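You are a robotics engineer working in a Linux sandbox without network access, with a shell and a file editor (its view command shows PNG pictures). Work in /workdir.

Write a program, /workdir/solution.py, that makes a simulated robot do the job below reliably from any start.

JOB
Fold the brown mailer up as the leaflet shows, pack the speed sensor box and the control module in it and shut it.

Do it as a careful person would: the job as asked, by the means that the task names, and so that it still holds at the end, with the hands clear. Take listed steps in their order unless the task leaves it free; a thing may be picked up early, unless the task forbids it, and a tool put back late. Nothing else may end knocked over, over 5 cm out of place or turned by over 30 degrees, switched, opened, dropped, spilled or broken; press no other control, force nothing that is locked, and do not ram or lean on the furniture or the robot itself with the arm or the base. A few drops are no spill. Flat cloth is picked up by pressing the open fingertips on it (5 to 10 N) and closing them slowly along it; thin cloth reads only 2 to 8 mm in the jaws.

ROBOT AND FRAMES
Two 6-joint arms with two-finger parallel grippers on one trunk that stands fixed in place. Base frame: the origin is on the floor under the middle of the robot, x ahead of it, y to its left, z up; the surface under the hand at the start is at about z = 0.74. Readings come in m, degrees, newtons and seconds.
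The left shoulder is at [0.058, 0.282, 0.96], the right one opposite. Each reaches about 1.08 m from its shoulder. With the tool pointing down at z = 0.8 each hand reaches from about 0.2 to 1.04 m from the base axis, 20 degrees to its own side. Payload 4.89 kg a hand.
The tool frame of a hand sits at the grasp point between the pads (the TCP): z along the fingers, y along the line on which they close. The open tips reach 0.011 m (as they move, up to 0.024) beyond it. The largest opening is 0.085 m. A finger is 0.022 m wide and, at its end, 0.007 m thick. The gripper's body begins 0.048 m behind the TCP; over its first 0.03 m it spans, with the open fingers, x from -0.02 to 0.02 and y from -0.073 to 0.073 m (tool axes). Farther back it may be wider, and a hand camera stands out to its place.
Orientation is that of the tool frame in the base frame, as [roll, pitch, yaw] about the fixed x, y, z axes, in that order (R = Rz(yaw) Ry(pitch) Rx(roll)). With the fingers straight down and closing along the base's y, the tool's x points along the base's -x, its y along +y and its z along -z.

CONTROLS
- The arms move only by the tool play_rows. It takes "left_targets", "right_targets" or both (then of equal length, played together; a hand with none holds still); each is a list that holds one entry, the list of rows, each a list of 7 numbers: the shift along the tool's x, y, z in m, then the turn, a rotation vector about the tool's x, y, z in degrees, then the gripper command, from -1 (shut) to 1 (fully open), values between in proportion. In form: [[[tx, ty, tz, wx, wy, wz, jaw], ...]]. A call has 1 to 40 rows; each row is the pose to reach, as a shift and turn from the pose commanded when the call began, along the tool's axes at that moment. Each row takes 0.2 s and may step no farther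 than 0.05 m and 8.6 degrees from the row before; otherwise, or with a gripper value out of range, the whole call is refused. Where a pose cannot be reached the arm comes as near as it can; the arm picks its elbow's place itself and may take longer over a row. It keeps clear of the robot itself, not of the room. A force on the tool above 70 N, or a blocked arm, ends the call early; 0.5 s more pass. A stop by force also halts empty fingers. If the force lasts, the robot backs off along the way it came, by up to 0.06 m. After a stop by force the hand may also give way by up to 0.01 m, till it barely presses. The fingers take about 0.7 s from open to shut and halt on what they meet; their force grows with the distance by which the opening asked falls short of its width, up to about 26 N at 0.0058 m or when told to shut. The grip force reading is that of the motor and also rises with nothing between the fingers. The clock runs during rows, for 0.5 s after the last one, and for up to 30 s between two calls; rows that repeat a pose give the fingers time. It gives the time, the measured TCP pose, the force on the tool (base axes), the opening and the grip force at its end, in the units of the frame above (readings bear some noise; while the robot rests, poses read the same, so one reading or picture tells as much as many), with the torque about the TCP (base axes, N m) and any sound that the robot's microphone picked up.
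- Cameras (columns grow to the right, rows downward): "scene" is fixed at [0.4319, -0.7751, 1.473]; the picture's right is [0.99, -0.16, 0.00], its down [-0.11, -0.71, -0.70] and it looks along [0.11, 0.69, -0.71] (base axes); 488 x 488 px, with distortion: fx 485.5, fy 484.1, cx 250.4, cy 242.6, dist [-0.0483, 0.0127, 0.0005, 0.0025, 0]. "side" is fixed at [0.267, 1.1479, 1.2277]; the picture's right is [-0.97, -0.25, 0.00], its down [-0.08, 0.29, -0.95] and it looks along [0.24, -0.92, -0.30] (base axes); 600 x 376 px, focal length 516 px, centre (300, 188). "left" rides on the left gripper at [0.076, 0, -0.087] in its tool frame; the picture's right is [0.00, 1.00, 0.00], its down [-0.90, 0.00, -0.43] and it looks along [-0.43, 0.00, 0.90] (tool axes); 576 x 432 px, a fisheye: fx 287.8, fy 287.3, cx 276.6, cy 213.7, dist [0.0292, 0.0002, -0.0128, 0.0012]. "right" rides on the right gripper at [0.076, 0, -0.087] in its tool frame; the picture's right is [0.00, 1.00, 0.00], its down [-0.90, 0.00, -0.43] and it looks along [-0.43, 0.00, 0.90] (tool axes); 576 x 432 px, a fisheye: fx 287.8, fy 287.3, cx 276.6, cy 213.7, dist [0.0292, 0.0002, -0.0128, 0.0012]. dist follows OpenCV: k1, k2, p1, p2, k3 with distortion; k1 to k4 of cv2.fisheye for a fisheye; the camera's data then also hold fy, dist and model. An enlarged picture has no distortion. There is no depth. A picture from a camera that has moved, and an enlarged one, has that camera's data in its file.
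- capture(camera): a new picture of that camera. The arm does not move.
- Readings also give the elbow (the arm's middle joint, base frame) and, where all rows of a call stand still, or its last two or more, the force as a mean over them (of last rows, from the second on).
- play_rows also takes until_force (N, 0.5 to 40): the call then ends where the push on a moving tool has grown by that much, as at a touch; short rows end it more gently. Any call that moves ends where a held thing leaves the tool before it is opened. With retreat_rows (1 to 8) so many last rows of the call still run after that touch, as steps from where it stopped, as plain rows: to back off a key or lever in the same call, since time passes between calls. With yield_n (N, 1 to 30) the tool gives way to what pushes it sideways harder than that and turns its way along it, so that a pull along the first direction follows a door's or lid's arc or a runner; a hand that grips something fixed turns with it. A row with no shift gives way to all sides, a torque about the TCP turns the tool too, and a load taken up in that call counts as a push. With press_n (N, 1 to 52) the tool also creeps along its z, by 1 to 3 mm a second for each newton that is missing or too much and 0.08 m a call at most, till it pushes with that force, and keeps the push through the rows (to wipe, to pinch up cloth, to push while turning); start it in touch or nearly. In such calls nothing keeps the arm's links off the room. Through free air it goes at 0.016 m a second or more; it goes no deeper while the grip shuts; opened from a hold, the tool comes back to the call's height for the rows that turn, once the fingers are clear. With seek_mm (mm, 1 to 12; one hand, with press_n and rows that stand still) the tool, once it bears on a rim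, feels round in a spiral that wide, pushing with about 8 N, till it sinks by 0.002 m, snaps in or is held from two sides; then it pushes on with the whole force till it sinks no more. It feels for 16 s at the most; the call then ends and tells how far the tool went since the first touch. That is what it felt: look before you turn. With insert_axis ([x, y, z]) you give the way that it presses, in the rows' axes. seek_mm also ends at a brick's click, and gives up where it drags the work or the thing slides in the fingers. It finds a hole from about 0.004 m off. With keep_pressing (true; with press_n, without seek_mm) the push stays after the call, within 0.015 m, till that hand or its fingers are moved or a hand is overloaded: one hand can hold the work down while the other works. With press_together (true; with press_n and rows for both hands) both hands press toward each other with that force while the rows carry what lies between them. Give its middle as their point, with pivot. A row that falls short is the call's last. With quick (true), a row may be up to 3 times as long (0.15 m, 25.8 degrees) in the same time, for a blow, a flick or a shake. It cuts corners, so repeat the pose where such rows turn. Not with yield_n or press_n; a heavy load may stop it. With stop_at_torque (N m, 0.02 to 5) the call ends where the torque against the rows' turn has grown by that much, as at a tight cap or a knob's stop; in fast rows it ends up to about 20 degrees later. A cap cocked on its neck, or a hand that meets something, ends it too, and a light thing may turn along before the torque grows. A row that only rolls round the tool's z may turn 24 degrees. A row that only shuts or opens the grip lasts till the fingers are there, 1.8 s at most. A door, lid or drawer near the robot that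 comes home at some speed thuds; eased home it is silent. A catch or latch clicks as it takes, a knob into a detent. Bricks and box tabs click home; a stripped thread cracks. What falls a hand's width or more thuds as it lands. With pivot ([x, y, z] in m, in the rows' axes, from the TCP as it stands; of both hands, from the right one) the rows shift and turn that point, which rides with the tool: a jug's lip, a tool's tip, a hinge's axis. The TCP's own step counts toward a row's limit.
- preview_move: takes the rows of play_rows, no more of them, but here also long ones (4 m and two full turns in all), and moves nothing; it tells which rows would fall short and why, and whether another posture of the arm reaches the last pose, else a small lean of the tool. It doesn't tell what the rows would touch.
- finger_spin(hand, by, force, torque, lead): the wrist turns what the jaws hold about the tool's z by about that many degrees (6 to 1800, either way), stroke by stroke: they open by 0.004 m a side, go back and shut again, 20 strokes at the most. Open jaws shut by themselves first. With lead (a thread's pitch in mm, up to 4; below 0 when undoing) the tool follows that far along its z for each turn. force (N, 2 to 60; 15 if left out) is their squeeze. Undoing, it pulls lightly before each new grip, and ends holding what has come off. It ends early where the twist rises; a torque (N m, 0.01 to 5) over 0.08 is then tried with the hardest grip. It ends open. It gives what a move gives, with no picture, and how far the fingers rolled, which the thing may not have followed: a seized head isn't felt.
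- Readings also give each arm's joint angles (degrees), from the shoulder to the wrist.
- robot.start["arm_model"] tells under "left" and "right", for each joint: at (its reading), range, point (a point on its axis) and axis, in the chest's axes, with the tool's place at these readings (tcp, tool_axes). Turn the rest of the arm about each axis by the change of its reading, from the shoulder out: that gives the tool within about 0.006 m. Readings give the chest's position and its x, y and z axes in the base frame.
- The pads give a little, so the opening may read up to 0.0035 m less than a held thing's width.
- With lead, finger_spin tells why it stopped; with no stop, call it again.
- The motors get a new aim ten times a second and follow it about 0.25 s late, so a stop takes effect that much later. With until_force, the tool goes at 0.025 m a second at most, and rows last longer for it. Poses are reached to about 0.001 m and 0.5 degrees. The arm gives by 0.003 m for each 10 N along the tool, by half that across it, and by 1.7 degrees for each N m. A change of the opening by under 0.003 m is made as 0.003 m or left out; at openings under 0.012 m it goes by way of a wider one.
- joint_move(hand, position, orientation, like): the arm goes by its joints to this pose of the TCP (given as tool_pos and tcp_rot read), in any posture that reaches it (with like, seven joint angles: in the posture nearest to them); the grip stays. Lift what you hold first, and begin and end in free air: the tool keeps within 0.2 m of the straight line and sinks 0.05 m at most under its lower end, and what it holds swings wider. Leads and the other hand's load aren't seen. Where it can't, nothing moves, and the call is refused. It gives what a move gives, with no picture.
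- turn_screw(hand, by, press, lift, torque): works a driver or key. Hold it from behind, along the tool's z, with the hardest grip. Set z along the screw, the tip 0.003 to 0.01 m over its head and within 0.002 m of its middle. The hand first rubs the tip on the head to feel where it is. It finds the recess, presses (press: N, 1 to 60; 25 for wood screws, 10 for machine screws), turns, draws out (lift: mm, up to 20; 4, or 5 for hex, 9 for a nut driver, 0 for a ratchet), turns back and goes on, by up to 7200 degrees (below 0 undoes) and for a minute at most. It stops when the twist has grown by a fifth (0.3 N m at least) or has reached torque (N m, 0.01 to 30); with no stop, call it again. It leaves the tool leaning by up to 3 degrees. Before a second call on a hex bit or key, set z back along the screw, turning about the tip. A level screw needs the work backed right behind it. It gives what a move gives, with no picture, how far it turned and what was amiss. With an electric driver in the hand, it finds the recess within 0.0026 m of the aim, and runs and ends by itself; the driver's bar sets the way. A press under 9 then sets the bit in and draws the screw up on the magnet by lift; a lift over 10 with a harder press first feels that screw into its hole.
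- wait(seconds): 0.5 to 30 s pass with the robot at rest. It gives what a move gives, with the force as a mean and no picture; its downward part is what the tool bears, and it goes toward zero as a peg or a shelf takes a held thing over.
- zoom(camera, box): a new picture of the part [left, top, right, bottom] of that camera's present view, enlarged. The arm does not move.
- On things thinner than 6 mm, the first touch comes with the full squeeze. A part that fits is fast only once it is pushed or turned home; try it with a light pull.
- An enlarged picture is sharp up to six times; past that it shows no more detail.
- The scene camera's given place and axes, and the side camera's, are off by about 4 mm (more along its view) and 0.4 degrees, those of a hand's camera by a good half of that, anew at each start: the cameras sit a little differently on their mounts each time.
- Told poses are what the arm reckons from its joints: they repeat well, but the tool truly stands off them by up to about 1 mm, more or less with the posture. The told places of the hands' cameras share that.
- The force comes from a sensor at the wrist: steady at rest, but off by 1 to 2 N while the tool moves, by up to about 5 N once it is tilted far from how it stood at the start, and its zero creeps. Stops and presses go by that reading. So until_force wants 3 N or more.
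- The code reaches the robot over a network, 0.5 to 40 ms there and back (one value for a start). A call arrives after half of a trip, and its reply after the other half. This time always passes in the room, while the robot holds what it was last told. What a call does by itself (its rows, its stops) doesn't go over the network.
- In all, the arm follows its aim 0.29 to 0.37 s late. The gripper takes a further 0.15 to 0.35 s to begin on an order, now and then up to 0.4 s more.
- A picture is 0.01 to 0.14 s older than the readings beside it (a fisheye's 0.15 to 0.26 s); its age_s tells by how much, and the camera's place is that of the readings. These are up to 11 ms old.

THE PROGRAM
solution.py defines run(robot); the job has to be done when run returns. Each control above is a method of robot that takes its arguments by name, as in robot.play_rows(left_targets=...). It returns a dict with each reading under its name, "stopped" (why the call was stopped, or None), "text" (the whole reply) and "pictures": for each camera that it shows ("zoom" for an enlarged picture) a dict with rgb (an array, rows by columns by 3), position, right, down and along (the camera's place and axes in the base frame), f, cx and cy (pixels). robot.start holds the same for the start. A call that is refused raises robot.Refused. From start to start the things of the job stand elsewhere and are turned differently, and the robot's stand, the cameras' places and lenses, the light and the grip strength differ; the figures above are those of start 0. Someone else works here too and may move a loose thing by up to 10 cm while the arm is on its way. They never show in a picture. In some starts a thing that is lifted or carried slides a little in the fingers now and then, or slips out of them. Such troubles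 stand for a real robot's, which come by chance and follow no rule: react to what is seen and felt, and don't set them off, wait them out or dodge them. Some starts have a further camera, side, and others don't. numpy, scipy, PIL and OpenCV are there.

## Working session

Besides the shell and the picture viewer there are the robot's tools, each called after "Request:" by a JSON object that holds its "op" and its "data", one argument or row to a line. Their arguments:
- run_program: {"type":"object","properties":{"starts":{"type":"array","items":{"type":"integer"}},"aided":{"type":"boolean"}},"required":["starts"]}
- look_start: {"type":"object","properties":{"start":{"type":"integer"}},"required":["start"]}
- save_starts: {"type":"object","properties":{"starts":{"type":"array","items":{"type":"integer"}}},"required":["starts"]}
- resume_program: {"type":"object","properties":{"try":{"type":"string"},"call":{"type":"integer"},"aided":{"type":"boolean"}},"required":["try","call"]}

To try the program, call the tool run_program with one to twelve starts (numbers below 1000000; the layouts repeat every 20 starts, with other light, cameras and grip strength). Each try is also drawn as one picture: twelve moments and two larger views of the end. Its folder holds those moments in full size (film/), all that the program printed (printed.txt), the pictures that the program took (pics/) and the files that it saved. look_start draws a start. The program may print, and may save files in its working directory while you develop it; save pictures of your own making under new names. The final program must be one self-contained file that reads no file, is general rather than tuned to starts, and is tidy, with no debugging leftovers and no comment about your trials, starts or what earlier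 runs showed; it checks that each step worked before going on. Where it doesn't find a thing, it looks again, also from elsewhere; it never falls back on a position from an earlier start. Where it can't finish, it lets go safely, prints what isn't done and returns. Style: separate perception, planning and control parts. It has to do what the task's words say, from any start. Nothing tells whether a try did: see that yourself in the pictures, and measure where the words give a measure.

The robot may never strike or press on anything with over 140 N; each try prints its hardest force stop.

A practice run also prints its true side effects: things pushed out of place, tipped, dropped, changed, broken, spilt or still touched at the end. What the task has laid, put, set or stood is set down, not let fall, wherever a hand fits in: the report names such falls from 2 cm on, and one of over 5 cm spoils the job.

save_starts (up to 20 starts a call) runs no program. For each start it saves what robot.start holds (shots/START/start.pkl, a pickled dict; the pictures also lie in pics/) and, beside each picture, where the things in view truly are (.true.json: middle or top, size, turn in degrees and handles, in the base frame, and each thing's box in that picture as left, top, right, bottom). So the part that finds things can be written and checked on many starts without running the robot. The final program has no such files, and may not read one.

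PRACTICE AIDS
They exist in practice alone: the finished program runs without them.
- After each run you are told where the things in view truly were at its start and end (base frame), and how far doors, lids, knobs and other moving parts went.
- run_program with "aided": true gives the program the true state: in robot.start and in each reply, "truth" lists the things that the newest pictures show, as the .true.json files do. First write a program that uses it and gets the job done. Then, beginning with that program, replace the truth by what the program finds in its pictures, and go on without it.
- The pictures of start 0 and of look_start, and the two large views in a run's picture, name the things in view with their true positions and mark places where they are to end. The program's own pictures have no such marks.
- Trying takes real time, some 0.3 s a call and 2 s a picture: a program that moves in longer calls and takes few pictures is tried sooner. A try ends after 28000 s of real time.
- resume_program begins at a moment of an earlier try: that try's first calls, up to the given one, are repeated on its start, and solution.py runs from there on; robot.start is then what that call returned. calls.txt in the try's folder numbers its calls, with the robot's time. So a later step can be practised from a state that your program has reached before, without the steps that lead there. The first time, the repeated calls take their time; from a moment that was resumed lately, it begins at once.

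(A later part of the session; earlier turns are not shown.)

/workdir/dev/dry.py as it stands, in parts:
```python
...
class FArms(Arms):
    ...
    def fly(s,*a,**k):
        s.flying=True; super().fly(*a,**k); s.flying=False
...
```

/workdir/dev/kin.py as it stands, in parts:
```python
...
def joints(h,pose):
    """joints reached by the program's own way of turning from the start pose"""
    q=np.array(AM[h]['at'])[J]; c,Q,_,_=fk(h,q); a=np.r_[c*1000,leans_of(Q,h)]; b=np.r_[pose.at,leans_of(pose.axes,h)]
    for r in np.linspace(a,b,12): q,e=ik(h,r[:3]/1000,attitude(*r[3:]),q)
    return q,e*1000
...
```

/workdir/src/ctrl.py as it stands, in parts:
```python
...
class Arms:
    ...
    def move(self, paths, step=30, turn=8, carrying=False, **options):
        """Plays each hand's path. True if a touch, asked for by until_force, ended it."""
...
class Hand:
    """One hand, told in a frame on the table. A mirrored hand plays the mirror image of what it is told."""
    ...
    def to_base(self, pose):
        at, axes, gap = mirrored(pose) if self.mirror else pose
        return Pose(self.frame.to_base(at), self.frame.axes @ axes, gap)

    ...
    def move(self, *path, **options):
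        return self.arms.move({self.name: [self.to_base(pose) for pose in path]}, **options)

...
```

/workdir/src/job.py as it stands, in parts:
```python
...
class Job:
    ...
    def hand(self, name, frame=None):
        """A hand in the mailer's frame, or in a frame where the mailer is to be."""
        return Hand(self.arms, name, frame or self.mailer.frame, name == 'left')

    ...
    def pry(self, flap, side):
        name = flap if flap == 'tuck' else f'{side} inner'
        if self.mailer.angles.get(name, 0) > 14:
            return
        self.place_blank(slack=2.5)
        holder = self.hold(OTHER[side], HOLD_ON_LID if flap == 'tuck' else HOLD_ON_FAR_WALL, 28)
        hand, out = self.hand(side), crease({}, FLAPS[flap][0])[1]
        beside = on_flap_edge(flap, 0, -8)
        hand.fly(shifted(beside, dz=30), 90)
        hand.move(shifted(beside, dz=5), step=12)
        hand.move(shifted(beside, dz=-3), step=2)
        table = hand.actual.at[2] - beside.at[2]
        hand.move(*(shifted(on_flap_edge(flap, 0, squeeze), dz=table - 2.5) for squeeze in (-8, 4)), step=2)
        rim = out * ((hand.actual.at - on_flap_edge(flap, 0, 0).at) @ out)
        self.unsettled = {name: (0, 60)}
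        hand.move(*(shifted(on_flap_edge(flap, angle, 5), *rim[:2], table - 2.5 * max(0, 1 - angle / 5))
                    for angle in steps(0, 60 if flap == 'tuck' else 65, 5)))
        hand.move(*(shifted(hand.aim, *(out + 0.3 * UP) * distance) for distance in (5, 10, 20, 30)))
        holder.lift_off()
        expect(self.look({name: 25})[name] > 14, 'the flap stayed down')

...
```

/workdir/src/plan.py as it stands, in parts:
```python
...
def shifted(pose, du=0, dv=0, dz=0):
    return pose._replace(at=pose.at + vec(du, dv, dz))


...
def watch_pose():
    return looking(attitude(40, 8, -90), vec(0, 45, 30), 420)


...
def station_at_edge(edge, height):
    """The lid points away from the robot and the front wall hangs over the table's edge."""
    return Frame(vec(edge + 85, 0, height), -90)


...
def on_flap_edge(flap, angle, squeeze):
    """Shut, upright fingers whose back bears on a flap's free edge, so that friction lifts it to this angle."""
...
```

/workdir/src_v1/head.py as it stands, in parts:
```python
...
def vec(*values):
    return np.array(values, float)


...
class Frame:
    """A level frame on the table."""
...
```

```bash
cd /workdir && cat src/ctrl.py src/head.py
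```

```text
# ======================================================================================
# Control
# ======================================================================================

LOWEST_AZIMUTH = {'left': -45, 'right': 45}
CRUISE = 270


class Trouble(Exception):
    """A step did not go as planned."""


class Slipped(Trouble):
    """What was carried has left the fingers."""


def angle_between(axes, other):
    return np.degrees(Rotation.from_matrix(axes.T @ other).magnitude())


def rows_through(pose, path, step, turn):
    """Poses from pose along path, no more than step and turn apart."""
    rows = []
    for goal in path:
        twist = Rotation.from_matrix(pose.axes.T @ goal.axes).as_rotvec(degrees=True)
        count = int(max(np.linalg.norm(goal.at - pose.at) / step, np.linalg.norm(twist) / turn) - 1e-6) + 1
        rows += [Pose(pose.at + (goal.at - pose.at) * share, pose.axes @ rotation(*twist * share),
                      pose.gap + (goal.gap - pose.gap) * share) for share in np.arange(1, count + 1) / count]
        pose = goal
    return rows


def leans_of(axes, hand):
    """The inverse of attitude(), with the azimuth in the range that this hand's wrist covers."""
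    up = -axes[:, 2]
    level = np.hypot(up[0], up[1])
    lean = up[:2] / max(level, 1e-9) * np.degrees(np.arctan2(level, up[2]))
    x = rotation(lean[1], -lean[0], 0) @ axes[:, 0]
    return vec(*lean, (np.degrees(np.arctan2(x[1], x[0])) - LOWEST_AZIMUTH[hand]) % 360 + LOWEST_AZIMUTH[hand])


class Arms:
    """Both arms, in the base frame. It keeps track of the poses that the robot was last told."""

    def __init__(self, robot):
        self.robot, self.reading = robot, robot.start
        self.aims = {hand: self.sensed(hand) for hand in HANDS}
        self.mounts = {hand: np.zeros(6) for hand in HANDS}
        self.clicks = 0

    def sensed(self, hand):
        axes = Rotation.from_euler('xyz', self.reading[f'{hand}_tcp_rot'], degrees=True).as_matrix()
        return Pose(1000 * vec(*self.reading[f'{hand}_tool_pos']), axes, 1000 * self.reading[f'{hand}_gripper_width'])

    def force(self, hand):
        return vec(*self.reading[f'{hand}_wrist_force'])

    def rebase(self, hand):
        self.aims[hand] = opened(self.sensed(hand), self.aims[hand].gap)

    def view(self, hand):
        picture = self.robot.capture(camera=hand)['pictures'][hand]
        return View(hand, picture, {name: self.sensed(name) for name in HANDS}, self.mounts[hand])

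    def move(self, paths, step=30, turn=8, carrying=False, **options):
        """Plays each hand's path. True if a touch, asked for by until_force, ended it."""
        rows = {hand: rows_through(self.aims[hand], path, step, turn) for hand, path in paths.items()}
        count = max(map(len, rows.values()))
        rows = {hand: own + own[-1:] * (count - len(own)) for hand, own in rows.items()}
        for first in range(0, count, 40):
            batch = {hand: own[first:first + 40] for hand, own in rows.items()}
            stopped = self.play(batch, options)
            if not stopped:
                continue
            if 'held thing' in stopped:
                if carrying:
                    raise Slipped('it slipped from the fingers')
                rest = {hand: own[first + self.nearest(hand, batch[hand]):] for hand, own in rows.items()}
                return self.move(rest, step, turn, **options)
            if 'until_force' in options and 'fell short' not in stopped:
                return True
            raise Trouble(f'a move ended early ({stopped})')
        return False

    def nearest(self, hand, poses):
        return int(np.argmin([np.linalg.norm(pose.at - self.aims[hand].at) for pose in poses]))

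    def play(self, batch, options):
        targets = {}
        for hand, poses in batch.items():
            at, axes, _ = self.aims[hand]
            targets[f'{hand}_targets'] = [[
                np.r_[axes.T @ (pose.at - at) / 1000, Rotation.from_matrix(axes.T @ pose.axes).as_rotvec(degrees=True),
                      np.clip(2 * pose.gap / WIDE_OPEN - 1, -1, 1)].tolist() for pose in poses]]
        try:
            self.reading = self.robot.play_rows(**targets, **options)
        except self.robot.Refused as refusal:
            raise Trouble(f'the move was refused: {refusal}') from None
        self.clicks += 'click' in self.reading['text']
        stopped = self.reading['stopped']
        for hand, poses in batch.items():
            self.aims[hand] = poses[-1]
            unexplained = np.linalg.norm(self.sensed(hand).at - poses[-1].at) - np.linalg.norm(self.force(hand)) / 1.8
            if stopped or unexplained > 3:
                self.rebase(hand)
            if not stopped and unexplained > 12:
                stopped = f'the {hand} hand fell short'
        return stopped

    def fly(self, goals, height):
        """Up to height at least, across while the hand turns, and down to the goal."""
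        paths = {}
        for hand, goal in goals.items():
            start = self.aims[hand]
            first, last = (np.r_[pose.at[:2], max(height, pose.at[2]), leans_of(pose.axes, hand)] for pose in (start, goal))
            count = int(max(np.linalg.norm((last - first)[:3]) / 40, np.linalg.norm((last - first)[3:]) / 7.5)) + 1
            across = [Pose(row[:3], attitude(*row[3:]), goal.gap) for row in np.linspace(first, last, count + 1)[1:]]
            paths[hand] = [start._replace(at=first[:3]), *across, goal, goal]
        self.move(paths, step=45, turn=8.4)
        for hand, goal in goals.items():
            sensed = self.sensed(hand)
            if np.linalg.norm(sensed.at - goal.at) > 1.5 or angle_between(sensed.axes, goal.axes) > 0.8:
                self.rebase(hand)


class Hand:
    """One hand, told in a frame on the table. A mirrored hand plays the mirror image of what it is told."""

    def __init__(self, arms, name, frame, mirror):
        self.arms, self.name, self.frame, self.mirror = arms, name, frame, mirror

    def to_base(self, pose):
        at, axes, gap = mirrored(pose) if self.mirror else pose
        return Pose(self.frame.to_base(at), self.frame.axes @ axes, gap)

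    def from_base(self, pose):
        pose = Pose(self.frame.from_base(pose.at), self.frame.axes.T @ pose.axes, pose.gap)
        return mirrored(pose) if self.mirror else pose

    @property
    def aim(self):
        return self.from_base(self.arms.aims[self.name])

    @property
    def actual(self):
        return self.from_base(self.arms.sensed(self.name))

    @property
    def force(self):
        return self.frame.axes.T @ self.arms.force(self.name) * vec(-1 if self.mirror else 1, 1, 1)

    def move(self, *path, **options):
        return self.arms.move({self.name: [self.to_base(pose) for pose in path]}, **options)

    def fly(self, goal, height=CRUISE):
        self.arms.fly({self.name: self.to_base(goal)}, self.frame.origin[2] + height)

    def close(self, gap=0):
        self.move(opened(self.aim, gap), opened(self.aim, gap))
        return self.actual.gap

    def release(self, gap):
        self.move(opened(self.aim, gap), opened(self.aim, gap))
        self.arms.rebase(self.name)

    def press(self, pose, force):
        """From above pose, comes down on it and bears on it with force. Gives the depth of the aim."""
        self.move(shifted(pose, dz=8), step=15)
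        unloaded, depth = self.force[2], min(force / 4, 6)
        for _ in range(4):
            self.move(shifted(pose, dz=-depth), step=3)
            felt = self.force[2] - unloaded
            if felt > 0.9 * force:
                break
            depth += np.clip((force - felt) / max(felt / depth, 3), 1, 6)
        if felt < 0.6 * force:
            raise Trouble('the fingertips found nothing firm to hold')
        return depth

    def lift_off(self):
        self.move(shifted(self.aim, dz=16), step=4)
        self.move(shifted(self.aim, dz=70))
"""Fold the brown mailer, pack the speed sensor box and the control module in it, and shut it.

Lengths are in mm and angles in degrees. The mailer's own frame has its origin on the table under
the middle of the base panel, u toward its right side wall, v toward the lid and z up.
A pose is (TCP, tool axes, opening of the fingers).

Parts: geometry, perception, planning, control, and the job that ties them together.
"""
from collections import namedtuple

import cv2
import numpy as np
from scipy.spatial.transform import Rotation

# ======================================================================================
# Geometry
# ======================================================================================

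HANDS = ('left', 'right')
SIDE = {'left': -1, 'right': 1}
OTHER = {'left': 'right', 'right': 'left'}
TABLE_HEIGHT = 740.0
CARD = 3.0
WIDE_OPEN = 85.0

Pose = namedtuple('Pose', 'at axes gap')


def vec(*values):
    return np.array(values, float)


UP = vec(0, 0, 1)


def cos(degrees):
    return np.cos(np.radians(degrees))


def sin(degrees):
    return np.sin(np.radians(degrees))


def wrapped(degrees, period=360):
    return (degrees + period / 2) % period - period / 2


def rotation(*degrees):
    """The matrix of a rotation vector."""
    return cv2.Rodrigues(np.radians(vec(*degrees)))[0]


def steps(start, end, size):
    return np.linspace(start, end, int(abs(end - start) / size) + 2)


class Frame:
    """A level frame on the table."""

    def __init__(self, origin, yaw):
        self.origin, self.yaw = np.array(origin, float), wrapped(yaw)
        self.axes = rotation(0, 0, yaw)

    def to_base(self, points):
        return np.asarray(points) @ self.axes.T + self.origin

    def from_base(self, points):
        return (np.asarray(points) - self.origin) @ self.axes


def panel_table():
    """The die-cut blank, flat. For each panel: parent, a point on its crease, outward direction, outline."""
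    def both_halves(half):
        return half + [(-u, v) for u, v in reversed(half)]

    corner = [(52.5 + 20 * cos(a), 245 + 20 * sin(a)) for a in range(0, 91, 30)]
    notch = [(11 * cos(a), -111 + 11 * sin(a)) for a in range(0, 90, 30)]
    ear = [(85, 54.5), (128, 54.5), (132, 58), (132, 93), (107, 108), (85, 109.5)]
    wing = [(77, 115), (88, 117.5), (98, 124), (108, 133), (118, 144), (128, 157), (128, 187), (77, 205)]
    table = {
        'base': (None, (0, 0), (0, 1), both_halves([(88, -51.5), (88, 51.5)])),
        'front': ('base', (0, -51.5), (0, -1), both_halves([(85, -51.5), (85, -111)] + notch)),
        'back': ('base', (0, 51.5), (0, 1), both_halves([(85, 51.5), (85, 111.3)])),
        'lid': ('back', (0, 111.3), (0, 1), both_halves([(77, 111.3), (77, 211.3)])),
        'tuck': ('lid', (0, 211.3), (0, 1), both_halves([(72.5, 211.3)] + corner)),
    }
    for side, s in SIDE.items():
        for name, parent, point, outline in (
                ('outer', 'base', (88, 0), [(88, -52.7), (148.3, -52.7), (148.3, 52.7), (88, 52.7)]),
                ('top', f'{side} outer', (148.3, 0), [(148.3, -49), (155, -49), (155, 49), (148.3, 49)]),
                ('inner', f'{side} top', (155, 0), [(155, -49), (213, -45.7), (213, 45.7), (155, 49)]),
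                ('front ear', 'front', (85, -51.5), [(u, -v) for u, v in ear]),
                ('back ear', 'back', (85, 51.5), ear),
                ('wing', 'lid', (77, 111.3), wing)):
            table[f'{side} {name}'] = parent, (s * point[0], point[1]), (s, 0), [(s * u, v) for u, v in outline]
    return table


PANELS = panel_table()
TRAY = {name: 90 for name in PANELS if name not in ('base', 'lid', 'tuck', 'left wing', 'right wing')}


def fold(angles):
    """For each panel, the turn and the shift that take its flat points (mid-card) to where they are."""
    placed = {'base': (np.eye(3), UP * CARD / 2)}
    for name, (parent, point, out, _) in PANELS.items():
        if parent:
            turn, shift = placed[parent]
            angle, pivot = angles.get(name, 0.0), vec(*point, 0)
            own = rotation(out[1] * angle, -out[0] * angle, 0)
            placed[name] = turn @ own, shift + turn @ (pivot - own @ pivot)
    return placed


def crease(angles, name):
    """A panel's point on its crease, its outward direction and the normal of its inner face."""
    turn, shift = fold(angles)[name]
    _, point, out, _ = PANELS[name]
    return shift + turn @ vec(*point, 0), turn @ vec(*out, 0), turn[:, 2]


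def tip_reach(gap):
    """How far the fingertips lie beyond the TCP at this opening."""
    return np.sqrt(57.1 ** 2 - (gap / 2 - 5) ** 2) - 32.9


def tip_points(gap, fingers=(-1, 1)):
    """The outline of the fingers' rounded ends, in the tool frame."""
    end, points = tip_reach(gap), []
    for finger in fingers:
        for s in (-1, 1):
            for a in range(0, 91, 15):
                x, z = 6.5 + 4.5 * cos(a), end - 4.5 + 4.5 * sin(a)
                points += [(s * x, finger * (gap / 2 + depth), z) for depth in (0, 7)]
            points += [(s * 7, finger * (gap / 2 + 11), end - 6), (s * 7, finger * (gap / 2 + 12.5), end - 10)]
    return np.array(points)


# An item's top is drawn as patches (x0, y0, x1, y1, colour as a share of the table's red, green and blue).
Item = namedtuple('Item', 'name length width height patches')
WHITE, BLUE, PRINT, DARK, GREY = (1.5, 1.4, 1.3), (.5, .7, 1.2), (.95, .9, .85), (.5, .47, .44), (1.2, 1.12, 1.05)
ITEMS = (
    Item('speed sensor box', 100, 46, 18, (
        (-50, -23, 50, 23, WHITE), (-50, 11, 50, 21.5, BLUE), (-50, -21.5, 50, -19.5, BLUE), (-33, -2, 33, 9, PRINT))),
    Item('control module', 89, 50, 18, (
        (-44.5, -25, 29, 25, DARK), (-29, -14, 13, 14, WHITE), (29, -13, 44.5, 13, GREY))),
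)
```

```bash
cd /workdir && cat src/see.py src/dbg.py m.py
```

```text
# ======================================================================================
# Perception
# ======================================================================================

Mailer = namedtuple('Mailer', 'frame angles')
CARD_TINT = 0.40
GOOD_FIT = 0.025
CONTENTS = np.array([(u, v, z) for u in (-60, 60) for v in (-38, 32) for z in (CARD, 42)])


def hand_spheres(pose, with_body):
    """Spheres (centre, radius) that cover a gripper."""
    spheres = [((0, s * (pose.gap / 2 + 6), z), 15) for s in (-1, 1) for z in steps(tip_reach(pose.gap) - 8, -30, 10)]
    spheres += [((0, s * y, -50), 24) for s in (-1, 1) for y in (0, 30, 55)]
    if with_body:
        spheres += [((0, 0, z), 60) for z in range(-80, -300, -40)] + [((80, 0, -100), 32)]
    return [(pose.at + pose.axes @ vec(*centre), radius) for centre, radius in spheres]


class View:
    """A picture from a hand's fisheye, with its colours measured against the table's.

    tint is log(red / blue): 0 on the table, a little more on the floor, most on card.
    evidence is 1 on card, -1 where there is none, and 0 where a hand or darkness hides the answer.
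    """

    def __init__(self, hand, picture, hand_poses, mount):
        self.hand, self.mount = hand, mount
        self.place = 1000 * vec(*picture['position'])
        self.axes = Rotation.from_matrix([picture[k] for k in ('right', 'down', 'along')]).as_matrix()
        self.focal, self.centre = vec(picture['f'], picture['fy']), vec(picture['cx'], picture['cy'])
        self.distortion = np.r_[picture['dist'][::-1], 1]
        colour = cv2.GaussianBlur(picture['rgb'].astype(np.float32), (0, 0), 0.7) + 4
        tint = np.log(colour[..., 0] / colour[..., 2])
        clear = self.clear_of(hand_poses, tint.shape)
        lit = clear & (colour.mean(2) > 60)
        table = lit & (abs(tint - np.percentile(tint[lit], 20)) < 0.04)
        self.colour = colour / np.median(colour[table], 0)
        self.tint = tint - np.median(tint[table])
        self.seen = (clear & (self.colour.mean(2) > 0.2)).astype(np.float32)
        self.evidence = np.clip((self.tint - CARD_TINT) / 0.08, -1, 1) * self.seen

    def clear_of(self, hand_poses, shape):
        clear = np.ones(shape, np.uint8)
        for hand, pose in hand_poses.items():
            for centre, radius in hand_spheres(pose, hand != self.hand):
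                ray = centre - self.place
                if ray @ self.axes[2] > 0:
                    size = self.focal[0] * np.arcsin(min(1, radius / np.linalg.norm(ray)))
                    cv2.circle(clear, [int(c) for c in self.project(centre)], int(size) + 3, 0, -1)
        return clear > 0

    def project(self, points, mount=None):
        """Pixels of base-frame points. mount is how the camera sits off its told place: a shift and a turn."""
        mount = self.mount if mount is None else mount
        rays = ((points - self.place) @ self.axes.T - mount[:3]) @ rotation(*mount[3:])
        radius = np.hypot(rays[..., 0], rays[..., 1]) + 1e-9
        angle = np.minimum(np.arctan2(radius, rays[..., 2]), 1.5)
        return rays[..., :2] * (angle * np.polyval(self.distortion, angle ** 2) / radius)[..., None] * self.focal + self.centre

    def from_above(self, layer, centre, reach, cell):
        """A layer of the picture laid on the level plane through centre: columns along x, rows along y."""
        return sample(layer, self.project(plan_points(centre, reach, cell)))


def plan_points(centre, reach, cell):
    ticks = np.arange(-round(reach / cell), round(reach / cell) + 1) * cell
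    x, y = np.meshgrid(ticks, ticks)
    return centre + np.stack([x, y, 0 * x], -1)


def sample(layer, pixels):
    pixels = pixels.astype(np.float32)
    return cv2.remap(layer, pixels[..., 0], pixels[..., 1], cv2.INTER_LINEAR)


def fill_hull(canvas, points, value=1):
    cv2.fillConvexPoly(canvas, cv2.convexHull(np.round(points.reshape(-1, 2) * 8).astype(np.int32)), value, shift=3)


def best_match(plan, centre, cell, pattern, yaws, method):
    """The best score of a pattern on a plan around centre, and the frame of the pattern's middle there."""
    size, best = len(plan), (-np.inf, None)
    for yaw in yaws:
        turn = cv2.getRotationMatrix2D(((size - 1) / 2, (size - 1) / 2), float(yaw), 1)
        scores = cv2.matchTemplate(cv2.warpAffine(plan, turn, (size, size)), pattern, method)
        _, score, _, peak = cv2.minMaxLoc(scores)
        if score > best[0]:
            offset = (vec(*peak) - (vec(*scores.shape[::-1]) - 1) / 2) * cell
            best = score, Frame(Frame(centre, yaw).to_base(vec(*offset, 0)), yaw)
    return best


def find_table_edge(views, height):
    """The x of the table's front edge, or None."""
    centre, reach, cell, found = vec(400, 0, height), 450, 2, []
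    for view in views:
        tint, seen = (view.from_above(layer, centre, reach, cell) for layer in (view.tint, view.seen))
        table = (seen > 0.99) & (abs(tint) < 0.13)
        floor = (seen > 0.99) & (tint > 0.15) & (tint < CARD_TINT)
        for table_row, floor_row in zip(table, floor):
            starts = np.flatnonzero(np.convolve(table_row, np.ones(20), 'valid') == 20)
            if len(starts) and starts[0] > 12 and floor_row[starts[0] - 12:starts[0] - 2].all():
                found.append(centre[0] - reach + (starts[0] - 0.5) * cell)
    return float(np.median(found)) if len(found) > 50 else None


def item_pattern(item, cell):
    half = np.ceil(vec(item.length / 2 + 6, item.width / 2 + 6) / cell).astype(int)
    fine = np.full(((2 * half[1] + 1) * 4, (2 * half[0] + 1) * 4, 3), 0.92, np.float32)
    for *corners, colour in item.patches:
        (x0, y0), (x1, y1) = np.round((np.reshape(corners, (2, 2)) / cell + half + 0.5) * 4).astype(int)
        fine[y0:y1, x0:x1] = colour
    return cv2.GaussianBlur(cv2.resize(fine, None, fx=0.25, fy=0.25, interpolation=cv2.INTER_AREA) - 1, (0, 0), 0.8)


def match_item(item, view, near, reach, allowed=None):
    """The score and the frame of the middle of an item's top, sought around near and at its height."""
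    layer = (view.colour - 1) * (view.seen * (view.evidence < 0))[..., None]

    def match(centre, span, cell, yaws, mask=None):
        plan = view.from_above(layer, centre, span, cell)
        if mask:
            plan *= mask(plan_points(centre, span, cell))[..., None]
        plan += np.random.default_rng(0).normal(0, 0.03, plan.shape).astype(np.float32)
        return best_match(plan, centre, cell, item_pattern(item, cell), yaws, cv2.TM_CCOEFF_NORMED)

    _, frame = match(near, reach + 65, 3, range(0, 360, 10), allowed)
    _, frame = match(frame.origin, 85, 1, frame.yaw + np.r_[steps(-8, 8, 2), steps(172, 188, 2)])
    return match(frame.origin, 70, 1, frame.yaw + steps(-1.5, 1.5, 0.6))


def find_item(item, views, near, reach, allowed=None):
    """The frame of an item's top, or None if no view shows it."""
    score, frame = max((match_item(item, view, near, reach, allowed) for view in views), key=lambda match: match[0])
    return frame if score > 0.65 else None


def find_item_on_table(item, views, edge, height):
    return find_item(item, views, vec(edge + 200, 0, height + item.height), 560,
                     lambda points: (points[..., 0] > edge) & (points[..., 0] < edge + 440))


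def is_bare_table(views, centre, reach):
    for view in views:
        tint, seen = (view.from_above(layer, centre, reach, 4) for layer in (view.tint, view.seen))
        if ((seen > 0.99) & (abs(tint) < 0.1)).mean() > 0.97:
            return True
    return False


def outline_samples():
    """Points along the outline of each panel on both faces of the card, and whose neighbours they are."""
    flat, following = {}, []
    for name, (_, _, _, outline) in PANELS.items():
        corners = np.array(outline, float)
        rim = np.vstack([np.linspace(a, b, int(np.linalg.norm(b - a) / 6) + 1, endpoint=False)
                         for a, b in zip(corners, np.roll(corners, -1, 0))])
        flat[name] = np.stack([np.c_[rim, np.full(len(rim), z)] for z in (-CARD / 2, CARD / 2)], 1)
        following += list(len(following) + np.roll(np.arange(len(rim)), -1))
    return flat, np.array(following)


RIMS, FOLLOWING = outline_samples()
RIM_ENDS = np.cumsum([len(rim) for rim in RIMS.values()])[:-1]


def rim_points(mailer):
    """The outline samples in the base frame: sample, face, coordinate."""
    placed = fold(mailer.angles)
    return mailer.frame.to_base(np.vstack([rim @ placed[name][0].T + placed[name][1] for name, rim in RIMS.items()]))


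def silhouette(pixels, shape):
    mask = np.zeros(shape, np.float32)
    for panel in np.split(pixels, RIM_ENDS):
        fill_hull(mask, panel)
    return mask


def overlap(mailer, views):
    points = rim_points(mailer)
    return sum((silhouette(view.project(points), view.tint.shape) * view.evidence).sum() for view in views)


def misfit(mailer, views):
    """The share of the mailer's area in the pictures that disagrees with this model of it."""
    points, wrong, area = rim_points(mailer), 0, 1e-6
    for view in views:
        mask = silhouette(view.project(points), view.tint.shape)
        core, near, around = (change(mask, np.ones((size, size), np.uint8))
                              for change, size in ((cv2.erode, 5), (cv2.dilate, 5), (cv2.dilate, 31)))
        fill_hull(core, view.project(mailer.frame.to_base(CONTENTS)), 0)
        wrong += (core * (view.evidence < -0.5)).sum() + ((around - near) * (view.evidence > 0.5)).sum()
        area += (mask * view.seen).sum()
    return wrong / area if area > 2000 else 1.0


def search_mailer(mailer, views, reach, yaws):
    """The mailer moved to where its outline best covers the card that is seen within reach."""
    cell, half = 5, 70
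    centre, best = mailer.frame.origin, []
    points = rim_points(mailer)
    groups = [[view] for view in views] if mailer.angles else [views]
    for group in groups:
        eye = group[0].place
        cast = eye + (points - eye) * ((eye[2] - centre[2]) / (eye[2] - points[..., 2]))[..., None]
        mask = silhouette(mailer.frame.from_base(cast)[..., :2] / cell + half, (2 * half + 1,) * 2)
        pattern = 2 * mask - cv2.dilate(mask, np.ones((13, 13), np.uint8))
        plan = sum(view.from_above(view.evidence, centre, reach + half * cell, cell) for view in group)
        _, frame = best_match(np.clip(plan, -1, 1), centre, cell, pattern, mailer.frame.yaw + yaws, cv2.TM_CCORR)
        best.append(Mailer(frame, mailer.angles))
    return max(best, key=lambda found: overlap(found, views))


def scan_creases(mailer, views, spans):
    """Each crease in turn is set to the angle in its span that covers the most card; ties keep the old angle."""
    for name, (low, high) in spans.items():
        old = mailer.angles.get(name, 0.0)
        options = [Mailer(mailer.frame, {**mailer.angles, name: a}) for a in (old, *steps(low, high, 6))]
        mailer = max(options, key=lambda option: overlap(option, views) - abs(option.angles[name] - old))
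    return mailer


def outline_edges(view, points, reach):
    """For the samples on the model's silhouette: sample, face, outward normal and the card's edge in the picture."""
    pixels = view.project(points)
    mask = silhouette(pixels, view.tint.shape)
    middle = pixels.mean(1)
    along = middle[FOLLOWING] - middle[np.argsort(FOLLOWING)]
    across = along[:, ::-1] * (1, -1) / (np.linalg.norm(along, axis=1, keepdims=True) + 1e-9)
    index, normal = np.tile(np.arange(len(pixels)), 2), np.vstack([across, -across])
    face = np.einsum('nfc,nc->nf', pixels[index], normal).argmax(1)
    start = pixels[index, face]

    def profile(layer, offsets):
        return sample(layer, start[:, None] + normal[:, None] * offsets[:, None])

    usable = (profile(mask, vec(2, 3.5, 5)).max(1) < 0.1) & (np.linalg.norm(along[index], axis=1) > 2.5)
    offsets = np.arange(-reach - 2, reach + 2.1, 0.5)
    tint, seen = profile(view.tint, offsets), profile(view.seen, offsets) > 0.99
    inside, outside = tint[:, :-8], tint[:, 8:]
    is_edge = (inside > CARD_TINT) & (outside < CARD_TINT) & (inside - outside > 0.15) & seen[:, :-8] & seen[:, 8:]
    drop = np.where(is_edge, tint[:, 3:-5] - tint[:, 5:-3], -1) - 0.003 * abs(offsets[4:-4])
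    rows, peak = np.arange(len(index)), drop.argmax(1)
    window = tint[rows[:, None], peak[:, None] + np.arange(9)]
    share = (window - window[:, -1:]) / np.maximum(window[:, :1] - window[:, -1:], 0.1)
    distance = offsets[peak] + 0.5 * (np.clip(share, 0, 1).sum(1) - 0.5)
    keep = usable & is_edge[rows, peak]
    return index[keep], face[keep], normal[keep], (start + normal * distance[:, None])[keep]


def fit_mailer(mailer, views, creases=(), mounts=None):
    """Place, turn and the named creases fitted to the card's edges. Given mounts are fitted too, in place."""
    hands = sorted(mounts or ())
    start = np.r_[mailer.frame.origin[:2], mailer.frame.yaw, [mailer.angles.get(name, 0.0) for name in creases],
                  np.zeros(6 * len(hands))]
    spread = np.r_[30, 30, 10, [4] * len(creases), [0.7, 0.7, 1, 0.1, 0.1, 0.1] * len(hands)]

    def unpack(x):
        frame = Frame(vec(*x[:2], mailer.frame.origin[2]), x[2])
        return (Mailer(frame, {**mailer.angles, **dict(zip(creases, x[3:]))}),
                dict(zip(hands, x[3 + len(creases):].reshape(-1, 6))))

    def residuals(x, edges):
        model, offsets = unpack(x)
        points = rim_points(model)
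        return np.concatenate([((view.project(points[index, face], offsets.get(view.hand)) - target) * normal).sum(1)
                               for view, (index, face, normal, target) in zip(views, edges)])

    x = start.copy()
    for reach in (12, 10, 7, 5, 3, 3):
        points = rim_points(unpack(x)[0])
        edges = [outline_edges(view, points, reach) for view in views]
        misses = residuals(x, edges)
        slope = np.transpose([(residuals(x + nudge, edges) - misses) / 0.01 for nudge in 0.01 * np.eye(len(x))])
        change = np.zeros(len(x))
        for _ in range(5):
            weighted = slope.T / (1 + ((misses + slope @ change) / (reach / 4)) ** 2)
            change = np.linalg.solve(weighted @ slope + np.diag(spread ** -2), (start - x) / spread ** 2 - weighted @ misses)
        x += change
        for hand, offset in unpack(x)[1].items():
            mounts[hand][:] = offset
    return unpack(x)[0]


def fit_folds(mailer, views, spans):
    """The mailer fitted to the views, with the creases that may lie anywhere in their spans."""
    mailer = fit_mailer(mailer, views, list(spans))
    return fit_mailer(scan_creases(mailer, views, spans), views, list(spans)) if spans else mailer


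def recognise_mailer(guess, views, spans):
    """As fit_folds; where that explains the views badly, the mailer is sought farther off, then with all creases free."""
    def better(*options):
        return min(options, key=lambda option: misfit(option, views))

    mailer = fit_folds(guess, views, spans)
    for reach, yaws in ((160, np.arange(-45, 46, 3)), (260, np.arange(0, 360, 4))):
        if misfit(mailer, views) > GOOD_FIT:
            mailer = better(mailer, fit_folds(search_mailer(guess, views, reach, yaws), views, spans))
    if misfit(mailer, views) > 2 * GOOD_FIT:
        mailer = better(mailer, fit_folds(mailer, views, {name: (-60, 130) for name in PANELS if name != 'base'}))
    return mailer


# ---- dev only
import pickle, time
np.set_printoptions(precision=1,suppress=True,linewidth=200)
TRUTH={}; LOG=[]; NAMES={'tuck flap':'tuck','left wall top':'left top','right wall top':'right top','left lid wing':'left wing','right lid wing':'right wing'}
def short(n): return n.replace('left ','L').replace('right ','R').replace('front ear','fe').replace('back ear','be')
class Spy:
    def __init__(s,robot): s.r=robot; s.start=robot.start; s.Refused=robot.Refused; s.n=0; s.t=0; s.maxf=0; s.trail=[]
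    def __getattr__(s,k):
        def call(**a):
            r=getattr(s.r,k)(**a); s.n+=1
            for t in r.get('truth') or []:
                n=t['name'].replace('brown mailer ',''); n=NAMES.get(n,n); TRUTH[n[:-5] if n.endswith(' wall') else n]=dict(t,n=s.n)
            if k=='play_rows':
                extra=[l for l in r['text'].split('\n') if not l.startswith(('t: ','left','right','chest','stops so far'))]
                if extra: print(f'   [{s.n}] NOTE',' '.join(extra)[:160])
                s.t=r['t']; s.maxf=max(s.maxf,*(np.linalg.norm(r[h+'_wrist_force']) for h in HANDS))
                s.trail.append((s.n,r['t'],{h:(r[h+'_tool_pos'],r[h+'_tcp_rot'],r[h+'_gripper_width'],r[h+'_wrist_force']) for h in HANDS}))
            return r
        return call
def true_frame(n0):
    P=[];Q=[]
    for k,q in(('brown mailer',(0,0)),('left outer',(-88,0)),('right outer',(88,0)),('back',(0,51.5)),('front',(0,-51.5))):
        if k in TRUTH and TRUTH[k]['n']>n0: P.append(TRUTH[k].get('pivot',TRUTH[k]['centre'])[:2]); Q.append(q)
    if len(P)<2: return None
    P=1000*np.array(P)@[1,1j]; Q=np.array(Q)@[1,1j]; r=((P-P.mean())*np.conj(Q-Q.mean())).sum(); r/=abs(r); o=P.mean()-r*Q.mean()
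    return Frame([o.real,o.imag,740],np.degrees(np.angle(r)))
class DJob(Job):
    def report(s,tag,names=(),mis=True):
        spy=s.arms.robot; f=s.mailer.frame; t=true_frame(spy.n-2); o=f'  [{spy.n}] {tag} at {s.station.from_base(f.origin)[:2]} {wrapped(f.yaw-s.station.yaw):.1f} '+(f'mis {misfit(s.mailer,s.views):.3f}' if mis else '')
        if t: o+=f' err {t.from_base(f.origin)[:2]} {wrapped(f.yaw-t.yaw):.1f}'
        for n in PANELS:
            tr=TRUTH.get(n,{}); fresh=tr.get('n',-9)>spy.n-2; a=s.mailer.angles.get(n,0)
            if n in names or (fresh and abs(tr.get('now',a)-a)>(8 if n[-3:] in('top','ner','ear','ing') else 5)): o+=f" {short(n)}={a:.0f}"+(f"/{tr['now']:.0f}" if fresh else '')+('' if n in names else '!')
        print(o)
    def look(s,expected=None):
        names=list(s.unsettled); pre=dict(mailer=(s.mailer.frame.origin,s.mailer.frame.yaw,dict(s.mailer.angles)),expected=expected,unsettled=dict(s.unsettled),mounts={h:m.copy() for h,m in s.arms.mounts.items()})
        try: return super().look(expected)
        finally:
            s.report('look',names); LOG.append(dict(pre,n=s.arms.robot.n,truth=dict(TRUTH),poses={h:tuple(s.arms.sensed(h)) for h in HANDS}))
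    def confirm(s,hand):
        v=s.arms.view(OTHER[hand.name]); m=misfit(s.mailer,[v])
        if m>s.doubt+.012: print(f'  [{s.arms.robot.n}] confirm {m:.3f}')
        expect(m<s.doubt+0.04,'the mailer has been moved')
    def pinch_front(s,name,station):
        h=super().pinch_front(name,station); s.report('pinch',['back'],False); return h
    def survey(s):
        super().survey(); s.report(f'edge {s.edge}')
    def calibrate(s):
        super().calibrate(); s.views=[s.arms.view(h) for h in HANDS]; s.report('cal '+' '.join(str(m*[1,1,1,10,10,10]) for m in s.arms.mounts.values()))
    def agenda(s):
        return super().agenda()[FIRST:LAST]
    def attempt(s,what,how,*a):
        spy=s.arms.robot; spy.maxf=0; k=[x[0] for x in Job.agenda(s)].index(what)
        st=dict(station=s.station and (s.station.origin.tolist(),float(s.station.yaw)),doubt=float(s.doubt),k=k,n=spy.n,edge=s.edge,height=s.height,mailer=s.mailer and (s.mailer.frame.origin.tolist(),float(s.mailer.frame.yaw),{a:float(b) for a,b in s.mailer.angles.items()}),
                places={i.name:p and (p.origin.tolist(),float(p.yaw)) for i,p in s.places.items()},packed=[i.name for i in s.packed],mounts={h:m.tolist() for h,m in s.arms.mounts.items()},
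                aims={h:(p.at.tolist(),p.axes.tolist(),float(p.gap)) for h,p in s.arms.aims.items()})
        STATES[k]=st
        try: return super().attempt(what,how,*a)
        finally:
            print(f'{k} {what[:22]} t={spy.t:.0f} F={spy.maxf:.0f}'); pickle.dump(dict(states=STATES,log=LOG,trail=spy.trail),open('dbg.pkl','wb'))
STATES={}
def run(robot):
    spy=Spy(robot); j=DJob(spy); st=RESUME
    if st:
        spy.n=st['n']; j.edge=st['edge']; j.height=st['height']; j.station=Frame(*st['station']) if 'station' in st else station_at_edge(j.edge,j.height); j.doubt=st.get('doubt',.005); j.mailer=Mailer(Frame(*st['mailer'][:2]),st['mailer'][2])
        by={i.name:i for i in ITEMS}; j.places={by[n]:p and Frame(*p) for n,p in st['places'].items()}; j.packed=[by[n] for n in st['packed']]
        for h in HANDS: j.arms.mounts[h][:]=st['mounts'][h]; j.arms.aims[h]=Pose(np.array(st['aims'][h][0]),np.array(st['aims'][h][1]),st['aims'][h][2])
    j.run()
#!/usr/bin/env python3
"""./m.py [final | LAST | RUN STEP [LAST]]  -> solution.py"""
import sys,glob,pickle,py_compile,os
os.chdir('/workdir'); a=sys.argv[1:]
s=''.join(open(f'src/{f}.py').read() for f in('head','see','plan','ctrl','job'))
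if a!=['final']:
    st=None; first=0; last=None
    if len(a)==1: last=int(a[0])
    if len(a)>=2:
        r,_,n=a[0].partition('_'); d=glob.glob(f'runs/{int(r):03d}_start{n or "*"}')[0]; first=int(a[1]); st=pickle.load(open(d+'/dbg.pkl','rb'))['states'][first]; last=int(a[2]) if len(a)>2 else None
        print('resume',d.split('/')[1],'call',st['n'])
    s+=open('src/dbg.py').read()+f'FIRST,LAST,RESUME={first},{last},{st!r}\n'
    if os.path.exists('src/extra.py'): s+=open('src/extra.py').read()
open('solution.py','w').write(s); py_compile.compile('solution.py',doraise=True)
```

```bash
cd /workdir && cat dev/dry.py dev/kin.py; ls runs | tail -20
```

```text
exec(open('/workdir/dev/kin.py').read())
ROWS=[]; CUR={}
class FArms(Arms):
    def __init__(s,aims): s.aims=dict(aims); s.clicks=0; s.mounts={}; s.flying=False
    def sensed(s,h): return s.aims[h]
    def force(s,h): return vec(0,0,0)
    def play(s,batch,options):
        for i in range(len(next(iter(batch.values())))):
            for h in batch: s.aims[h]=batch[h][i]
            ROWS.append((CUR['k'],s.flying,dict(s.aims),list(batch),CUR['job'].mailer.frame,dict(CUR['job'].mailer.angles)))
    def fly(s,*a,**k):
        s.flying=True; super().fly(*a,**k); s.flying=False
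def fpress(s,pose,force): s.move(shifted(pose,dz=8),step=15); s.move(pose); return 0
def fclose(s,gap=0): s.move(opened(s.aim,gap)); return gap+5 if gap else 3
Hand.press=fpress; Hand.close=fclose
def find_item(item,views,near,*a): return CUR['job'].places[item]
Arms.view=lambda s,h:None
fit_folds=lambda m,v,s:m
misfit=lambda m,v:0
class FJob(Job):
    def look(s,expected=None):
        s.mailer=Mailer(s.mailer.frame,{**s.mailer.angles,**(expected or {})}); s.stand(watch_pose()); return s.mailer.angles
    def confirm(s,*a): pass
    def place_blank(s,slack=1): pass
    def calibrate(s):
        for p in (*calibration_poses(),watch_pose()): s.stand(p)
def dry(edge,du=0,dv=0,yaw=0,items=((140,385,0),(140,-385,90)),steps_=None,card=False,leaf=420):
    ROWS.clear(); j=FJob.__new__(FJob); CUR['job']=j; j.height=740; j.edge=edge; j.station=station_at_edge(edge,740)
    j.mailer=Mailer(Frame(j.station.to_base(vec(du,dv,0)),-90+yaw),{}); j.unsettled={}; j.doubt=0; j.packed=[]; j.views=[]
    j.places={i:Frame(vec(edge+x,y,758),a) for i,(x,y,a) in zip(ITEMS,items)}
    j.arms=FArms({h:Hand(None,h,j.station,h=='left').to_base(watch_pose()) for h in HANDS}); S=j.agenda()
    for k,(what,how,*a) in enumerate(S):
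        if k<2: continue
        CUR['k']=k
        try: how(*a)
        except Trouble as t: print('T',k,t)
    Q={h:joints(h,ROWS[0][2][h])[0] for h in HANDS}; W={}; C={h:caps(h,Q[h]) for h in HANDS}
    def rec(k,key,d,lim):
        if d<lim and d<W.setdefault(k,{}).get(key,1e9): W[k][key]=d
    for n,(k,fl,aims,moved,fr,ang) in enumerate(ROWS):
        f='~' if fl else ''
        for h in moved:
            p=aims[h]; Q[h],e=ik(h,p.at/1000,p.axes,Q[h]); q=Q[h]; C[h]=caps(h,q)
            if steps_ and k not in steps_: continue
            if e>1e-3: rec(k,f+h[0]+'.IK',-e*1000,0); Q[h][2]=20; continue
            rec(k,f+h[0]+'.elbow',q[2],22); rec(k,f+h[0]+'.elbowmax',164-q[2],5); rec(k,f+h[0]+'.j6',175-abs(q[5]),12); rec(k,f+h[0]+'.j5',min(abs(q[4]),170-abs(q[4])),15)
            P=C[h][1]; rec(k,f+h[0]+'.near',np.hypot(*(P[3]-P[0])[:2])+max(0,P[3][2]-1080),180)
            for nm,(a,b,r) in C[h][0].items():
                Sg=segpts(a,b); rec(k,f+f'{h[0]}.{nm}|table',Sg[:,2].min()-740-r,15)
                rec(k,f+f'{h[0]}.{nm}|leaf',np.where(Sg[:,2]<1020+r,(edge+leaf-Sg[:,0])*.808+(Sg[:,2]-740)*.589,1e3).min()-r,25)
                if nm!='upper': rec(k,f+f'{h[0]}.{nm}|beam',np.hypot(np.maximum(Sg[:,0]-170,0),np.maximum(Sg[:,2]-800,0)).min()-r,30)
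            B=handpts(int(round(p.gap)))[0][::6]@p.axes.T+p.at
            rec(k,f+h[0]+'.hand|beam',np.hypot(np.maximum(B[:,0]-170,0),np.maximum(B[:,2]-800,0)).min(),25)
            rec(k,f+h[0]+'.hand|leaf',np.where(B[:,2]<1020,(edge+leaf-B[:,0])*.808+(B[:,2]-740)*.589,1e3).min(),25)
            if card and fl:
                for (a,b),d in card_clear(Hand(None,h,fr,False).from_base(p),fold(ang),14).items(): rec(k,f'~{h[0]}.{a}|{sh(b)}',d,14)
        if steps_ and k not in steps_: continue
        for n1,(a,b,ra) in C['left'][0].items():
            for n2,(c,d,rb) in C['right'][0].items():
                if n1[0]=='w' and n2[0]=='w': rec(k,f+f'l.{n1}|r.{n2}',np.linalg.norm(segpts(a,b,6)[:,None]-segpts(c,d,6),axis=-1).min()-ra-rb,30)
        if card and np.linalg.norm(aims['left'].at-aims['right'].at)<260:
            X={h:handpts(int(round(aims[h].gap)))[0][::3]@aims[h].axes.T+aims[h].at for h in HANDS}
            rec(k,f+'l|r',cKDTree(X['left']).query(X['right'],distance_upper_bound=30)[0].min(),25)
    print(f'edge {edge} du {du} dv {dv} yaw {yaw} rows {len(ROWS)}')
    for k,w in W.items():
        if w: print('  ',k,S[k][0][:24],' '.join(f'{a}:{d:.0f}' for a,d in w.items()))
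if __name__=='__main__':
    for a in sys.argv[1:]: eval(f'dry({a})')
import sys,pickle,numpy as np
S={}
exec(''.join(open(f'/workdir/src/{f}.py').read() for f in('head','see','plan','ctrl','job')),globals())
np.set_printoptions(precision=1,suppress=True,linewidth=200)
AM=pickle.load(open('/workdir/shots/0/start.pkl','rb'))['arm_model']; J=[0,1,3,4,5,6]
def fk(h,q):
    m=AM[h]; R=np.eye(3); t=vec(0,0,.96); pts=[];axs=[]
    for j,a in zip(J,q):
        p=np.array(m['point'][j]); ax=np.array(m['axis'][j]); pts.append(R@p+t); axs.append(R@ax)
        Q=rotation(*ax*(a-m['at'][j])); t=t+R@(p-Q@p); R=R@Q
    return R@np.array(m['tcp'])+t,R@np.array(m['tool_axes']).T,np.array(pts),np.array(axs)
def ik(h,p,R,q):
    q=np.array(q,float)
    for i in range(100):
        c,Q,P,X=fk(h,q); e=np.r_[p-c,Rotation.from_matrix(R@Q.T).as_rotvec()*.3]
        if np.linalg.norm(e)<1e-4: break
        Jm=np.vstack([np.cross(X,c-P).T,X.T*.3]); d=np.linalg.solve(Jm.T@Jm+1e-4*np.eye(6),Jm.T@e); q+=np.degrees(d)*min(1,.2/np.abs(d).max())
    return q,np.linalg.norm(e)
def joints(h,pose):
    """joints reached by the program's own way of turning from the start pose"""
    q=np.array(AM[h]['at'])[J]; c,Q,_,_=fk(h,q); a=np.r_[c*1000,leans_of(Q,h)]; b=np.r_[pose.at,leans_of(pose.axes,h)]
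    for r in np.linspace(a,b,12): q,e=ik(h,r[:3]/1000,attitude(*r[3:]),q)
    return q,e*1000
import functools
from scipy.spatial import cKDTree
A=vec
def unit(v): return v/np.linalg.norm(v)
def boxpts(c,h,R=np.eye(3),st=3.):
    ax=[np.linspace(-a,a,max(2,int(2*a/st)+2)) for a in h]; G=np.stack(np.meshgrid(*ax,indexing='ij'),-1).reshape(-1,3)
    G=G[(np.abs(np.abs(G)-np.array(h))<1e-6).any(1)]; return G@R.T+c
def link(a,b,hx,hw):
    d=A(0,b[0]-a[0],b[1]-a[1]); L=np.linalg.norm(d); d/=L
    return boxpts(A(0,(a[0]+b[0])/2,(a[1]+b[1])/2),(hx,hw,L/2+hw*.7),np.column_stack([A(1,0,0),np.cross(d,A(1,0,0)),d]))
@functools.lru_cache(None)
def handpts(g):
    e=tip_reach(g); h=g/2; P={}
    pad=boxpts(A(0,h+3.5,e-18.75),(11,3.5,18.75),st=2); q=np.stack([np.abs(pad[:,0])-6.5,pad[:,2]-(e-4.5)],1); pad=pad[~((q>0).all(1)&(np.linalg.norm(q,axis=1)>4.5))]
    pb=(np.interp(g,[0,46,85],[56.5,64,66]),np.interp(g,[0,46,85],[-63,-74,-88]))
    f={'pad':pad,'fback':boxpts(A(0,h+9.75,e-22),(7,2.75,15),st=2),'knuckle':np.vstack([link((h+7,e-43),(h+25.5,e-48.5),14.5,6)]),
       'coupler':np.vstack([link((h+25.5,e-48.5),pb,16,6.5),link(pb,(30,-82),6,6)]),'link':link((h+7,e-45),(12.7,-76),18,6)}
    for k,v in f.items(): P[k+'+']=v; P[k+'-']=v*A(1,-1,1)
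    P['palm']=np.vstack([boxpts(A(0,0,-58),(15,24,10)),boxpts(A(0,0,-86),(15,42,18))])
    P['body']=np.array([(39*cos(a),39*sin(a),z) for a in range(0,360,6) for z in range(-200,-102,4)]+[(r*cos(a),r*sin(a),-103) for a in range(0,360,10) for r in(20,28,34)])
    P['cam']=np.vstack([boxpts(A(82,0,-99),(13.5,13,13.5),rotation(0,-25,0)),boxpts(A(56,0,-114),(20,5,4),rotation(0,-27,0))])
    P['block']=boxpts(A(-42,0,-102),(12,20,19))
    names=np.concatenate([[k]*len(v) for k,v in P.items()]); return np.vstack(list(P.values()))[::2],names[::2]
def caps(h,q):
    c,Q,P,X=fk(h,q); w=c-.242*Q[:,2]; ax=unit(P[0]-P[1])
    return {k:(a*1000,b*1000,r) for k,(a,b,r) in {'upper':(P[1],P[2]-ax*.131,58),'elbow':(P[2]-ax*.15,P[2]+ax*.02,60),'fore':(P[2],P[3],45),'w1':(P[3]+ax*.02,P[4],45),
            'w2':(P[4]+unit(P[4]-w)*.02,w,42),'w3':(w-Q[:,2]*.02,w+Q[:,2]*.06,42)}.items()},P*1000
def segpts(a,b,n=10): return a+(b-a)*np.linspace(0,1,n)[:,None]
def polysd(poly,P):
    a=np.array(poly,float); b=np.roll(a,-1,0); d=b-a; r=P[:,None]-a; t=np.clip((r*d).sum(-1)/(d*d).sum(-1),0,1); dist=np.linalg.norm(r-t[...,None]*d,axis=-1).min(1)
    c=((a[:,1]>P[:,None,1])!=(b[:,1]>P[:,None,1]))&(P[:,None,0]<a[:,0]+(P[:,None,1]-a[:,1])*d[:,0]/np.where(d[:,1]==0,1e-9,d[:,1]))
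    return np.where(c.sum(1)%2==1,-dist,dist)
def card_clear(pose,F,lim=10):
    """{(part,panel): clearance} of a hand pose in the mailer frame"""
    pts,nm=handpts(int(round(np.clip(pose.gap,0,85)))); X=pts@pose.axes.T+pose.at; out={}
    k=X[:,2].argmin()
    if X[k,2]<lim: out[nm[k].rstrip('+-'),'table']=X[k,2]
    if X[k,2]>280: return out
    for n,(T,t) in F.items():
        L=(X-t)@T; o=np.array(PANELS[n][3]); near=(np.abs(L[:,2])<lim+2)&(L[:,:2]>o.min(0)-lim).all(1)&(L[:,:2]<o.max(0)+lim).all(1)
        if near.any():
            sd=polysd(o,L[near,:2]); dz=np.abs(L[near,2])-1.5
            d=np.where((sd<0)&(dz<0),sd,np.hypot(np.maximum(sd,0),np.maximum(dz,0)))
            for part in set(nm[near][d<lim]): key=part.rstrip('+-'),n; out[key]=min(out.get(key,99),d[nm[near]==part].min())
    return out
def sh(n): return n.replace('left ','L').replace('right ','R').replace('front ear','fe').replace('back ear','be')
def path_clear(items,lim=8,skip=(),tag=''):
    """items: (label,pose,angles)"""
    w={}
    for lab,p,a in items:
        for k,d in card_clear(p,fold(a),lim).items():
            if k[0] in('pad','fback') and k[1] in skip: continue
            if d<w.get(k,(99,))[0]: w[k]=d,lab
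    if tag is not None: print(tag,' '.join(f'{a}|{sh(b)}:{d:.0f}@{l:.0f}' for (a,b),(d,l) in sorted(w.items(),key=lambda x:x[1][0])))
    return min([d for d,_ in w.values()]+[lim])
029_start0
030_start0
031_start0
032_start0
033_start0
034_start0
035_start0
036_start1
036_start11
036_start3
037_start1
037_start11
038_start1
039_start1
040_start11
040_start19
040_start3
040_start6
041_start3
042_start3
```

```bash
cd /workdir && timeout 500 python dev/dry.py "460,0,12,0,steps_=[3]" "460,20,12,3,steps_=[3]" "260,0,-5,0,steps_=[3]"; cat > /tmp/t.py <<'E'
exec(open('/workdir/dev/kin.py').read())
st=station_at_edge(460,740); st=Frame(st.to_base(vec(0,12,0)),-90)
H=Hand(None,'right',st,False)
print(watch_pose().at, on_flap_edge('tuck',0,-8).at)
for p in (watch_pose(), shifted(on_flap_edge('tuck',0,-8),dz=30),shifted(on_flap_edge('tuck',0,-8),dz=70),shifted(on_flap_edge('tuck',0,-8),120,-70,70),on_flap_edge('tuck',0,-8)):
    print(joints('right',H.to_base(p)))
E
python /tmp/t.py
```

```text
edge 460 du 0 dv 12 yaw 0 rows 2149
   3 raise the tuck flap off  ~r.elbow:-0
edge 460 du 20 dv 12 yaw 3 rows 2145
   3 raise the tuck flap off  ~r.elbow:8
edge 260 du 0 dv -5 yaw 0 rows 2153
[209.9 104.5 276.8] [  0. 280.  24.]
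(array([ -7.2,  21.3,  88. ,  94. ,  51.7, -12.6]), np.float64(0.0012004313253211408))
(array([ 19.7,  67.1,  36.1, 103.2,  90. , 109.7]), np.float64(0.0024208480240015986))
(array([ 19.7,  65.2,  33.8,  99.1,  90. , 109.7]), np.float64(0.0031417687373205554))
(array([ 13. ,  46.2,  70.8, 117. ,  90. , 102.9]), np.float64(0.006936023730436292))
(array([ 19.7,  68.8,  37.2, 106. ,  90. , 109.7]), np.float64(0.00222652464337085))
```

```bash
cd /workdir && python - <<'E'
import re
s=open('src/job.py').read()
s=s.replace("""        hand.fly(shifted(beside, dz=30), 90)
        hand.move(shifted(beside, dz=5), step=12)
""","""        hand.fly(shifted(beside, 120, -60, 70) if flap == 'tuck' else shifted(beside, dz=70), 90)
        hand.move(shifted(beside, dz=30))
        hand.move(shifted(beside, dz=5), step=12)
""")
open('src/job.py','w').write(s)
E
timeout 560 python dev/dry.py "460,0,12,0,steps_=[3,4,5],card=True" "260,0,-5,0,steps_=[3,4,5],card=True"; ./m.py
```

```text
edge 460 du 0 dv 12 yaw 0 rows 2158
   3 raise the tuck flap off  ~r.elbow:-0
   4 raise the right inner wa l|r:19
   5 raise the left inner wal l|r:19
edge 260 du 0 dv -5 yaw 0 rows 2162
   4 raise the right inner wa l|r:19
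   5 raise the left inner wal l|r:19
```

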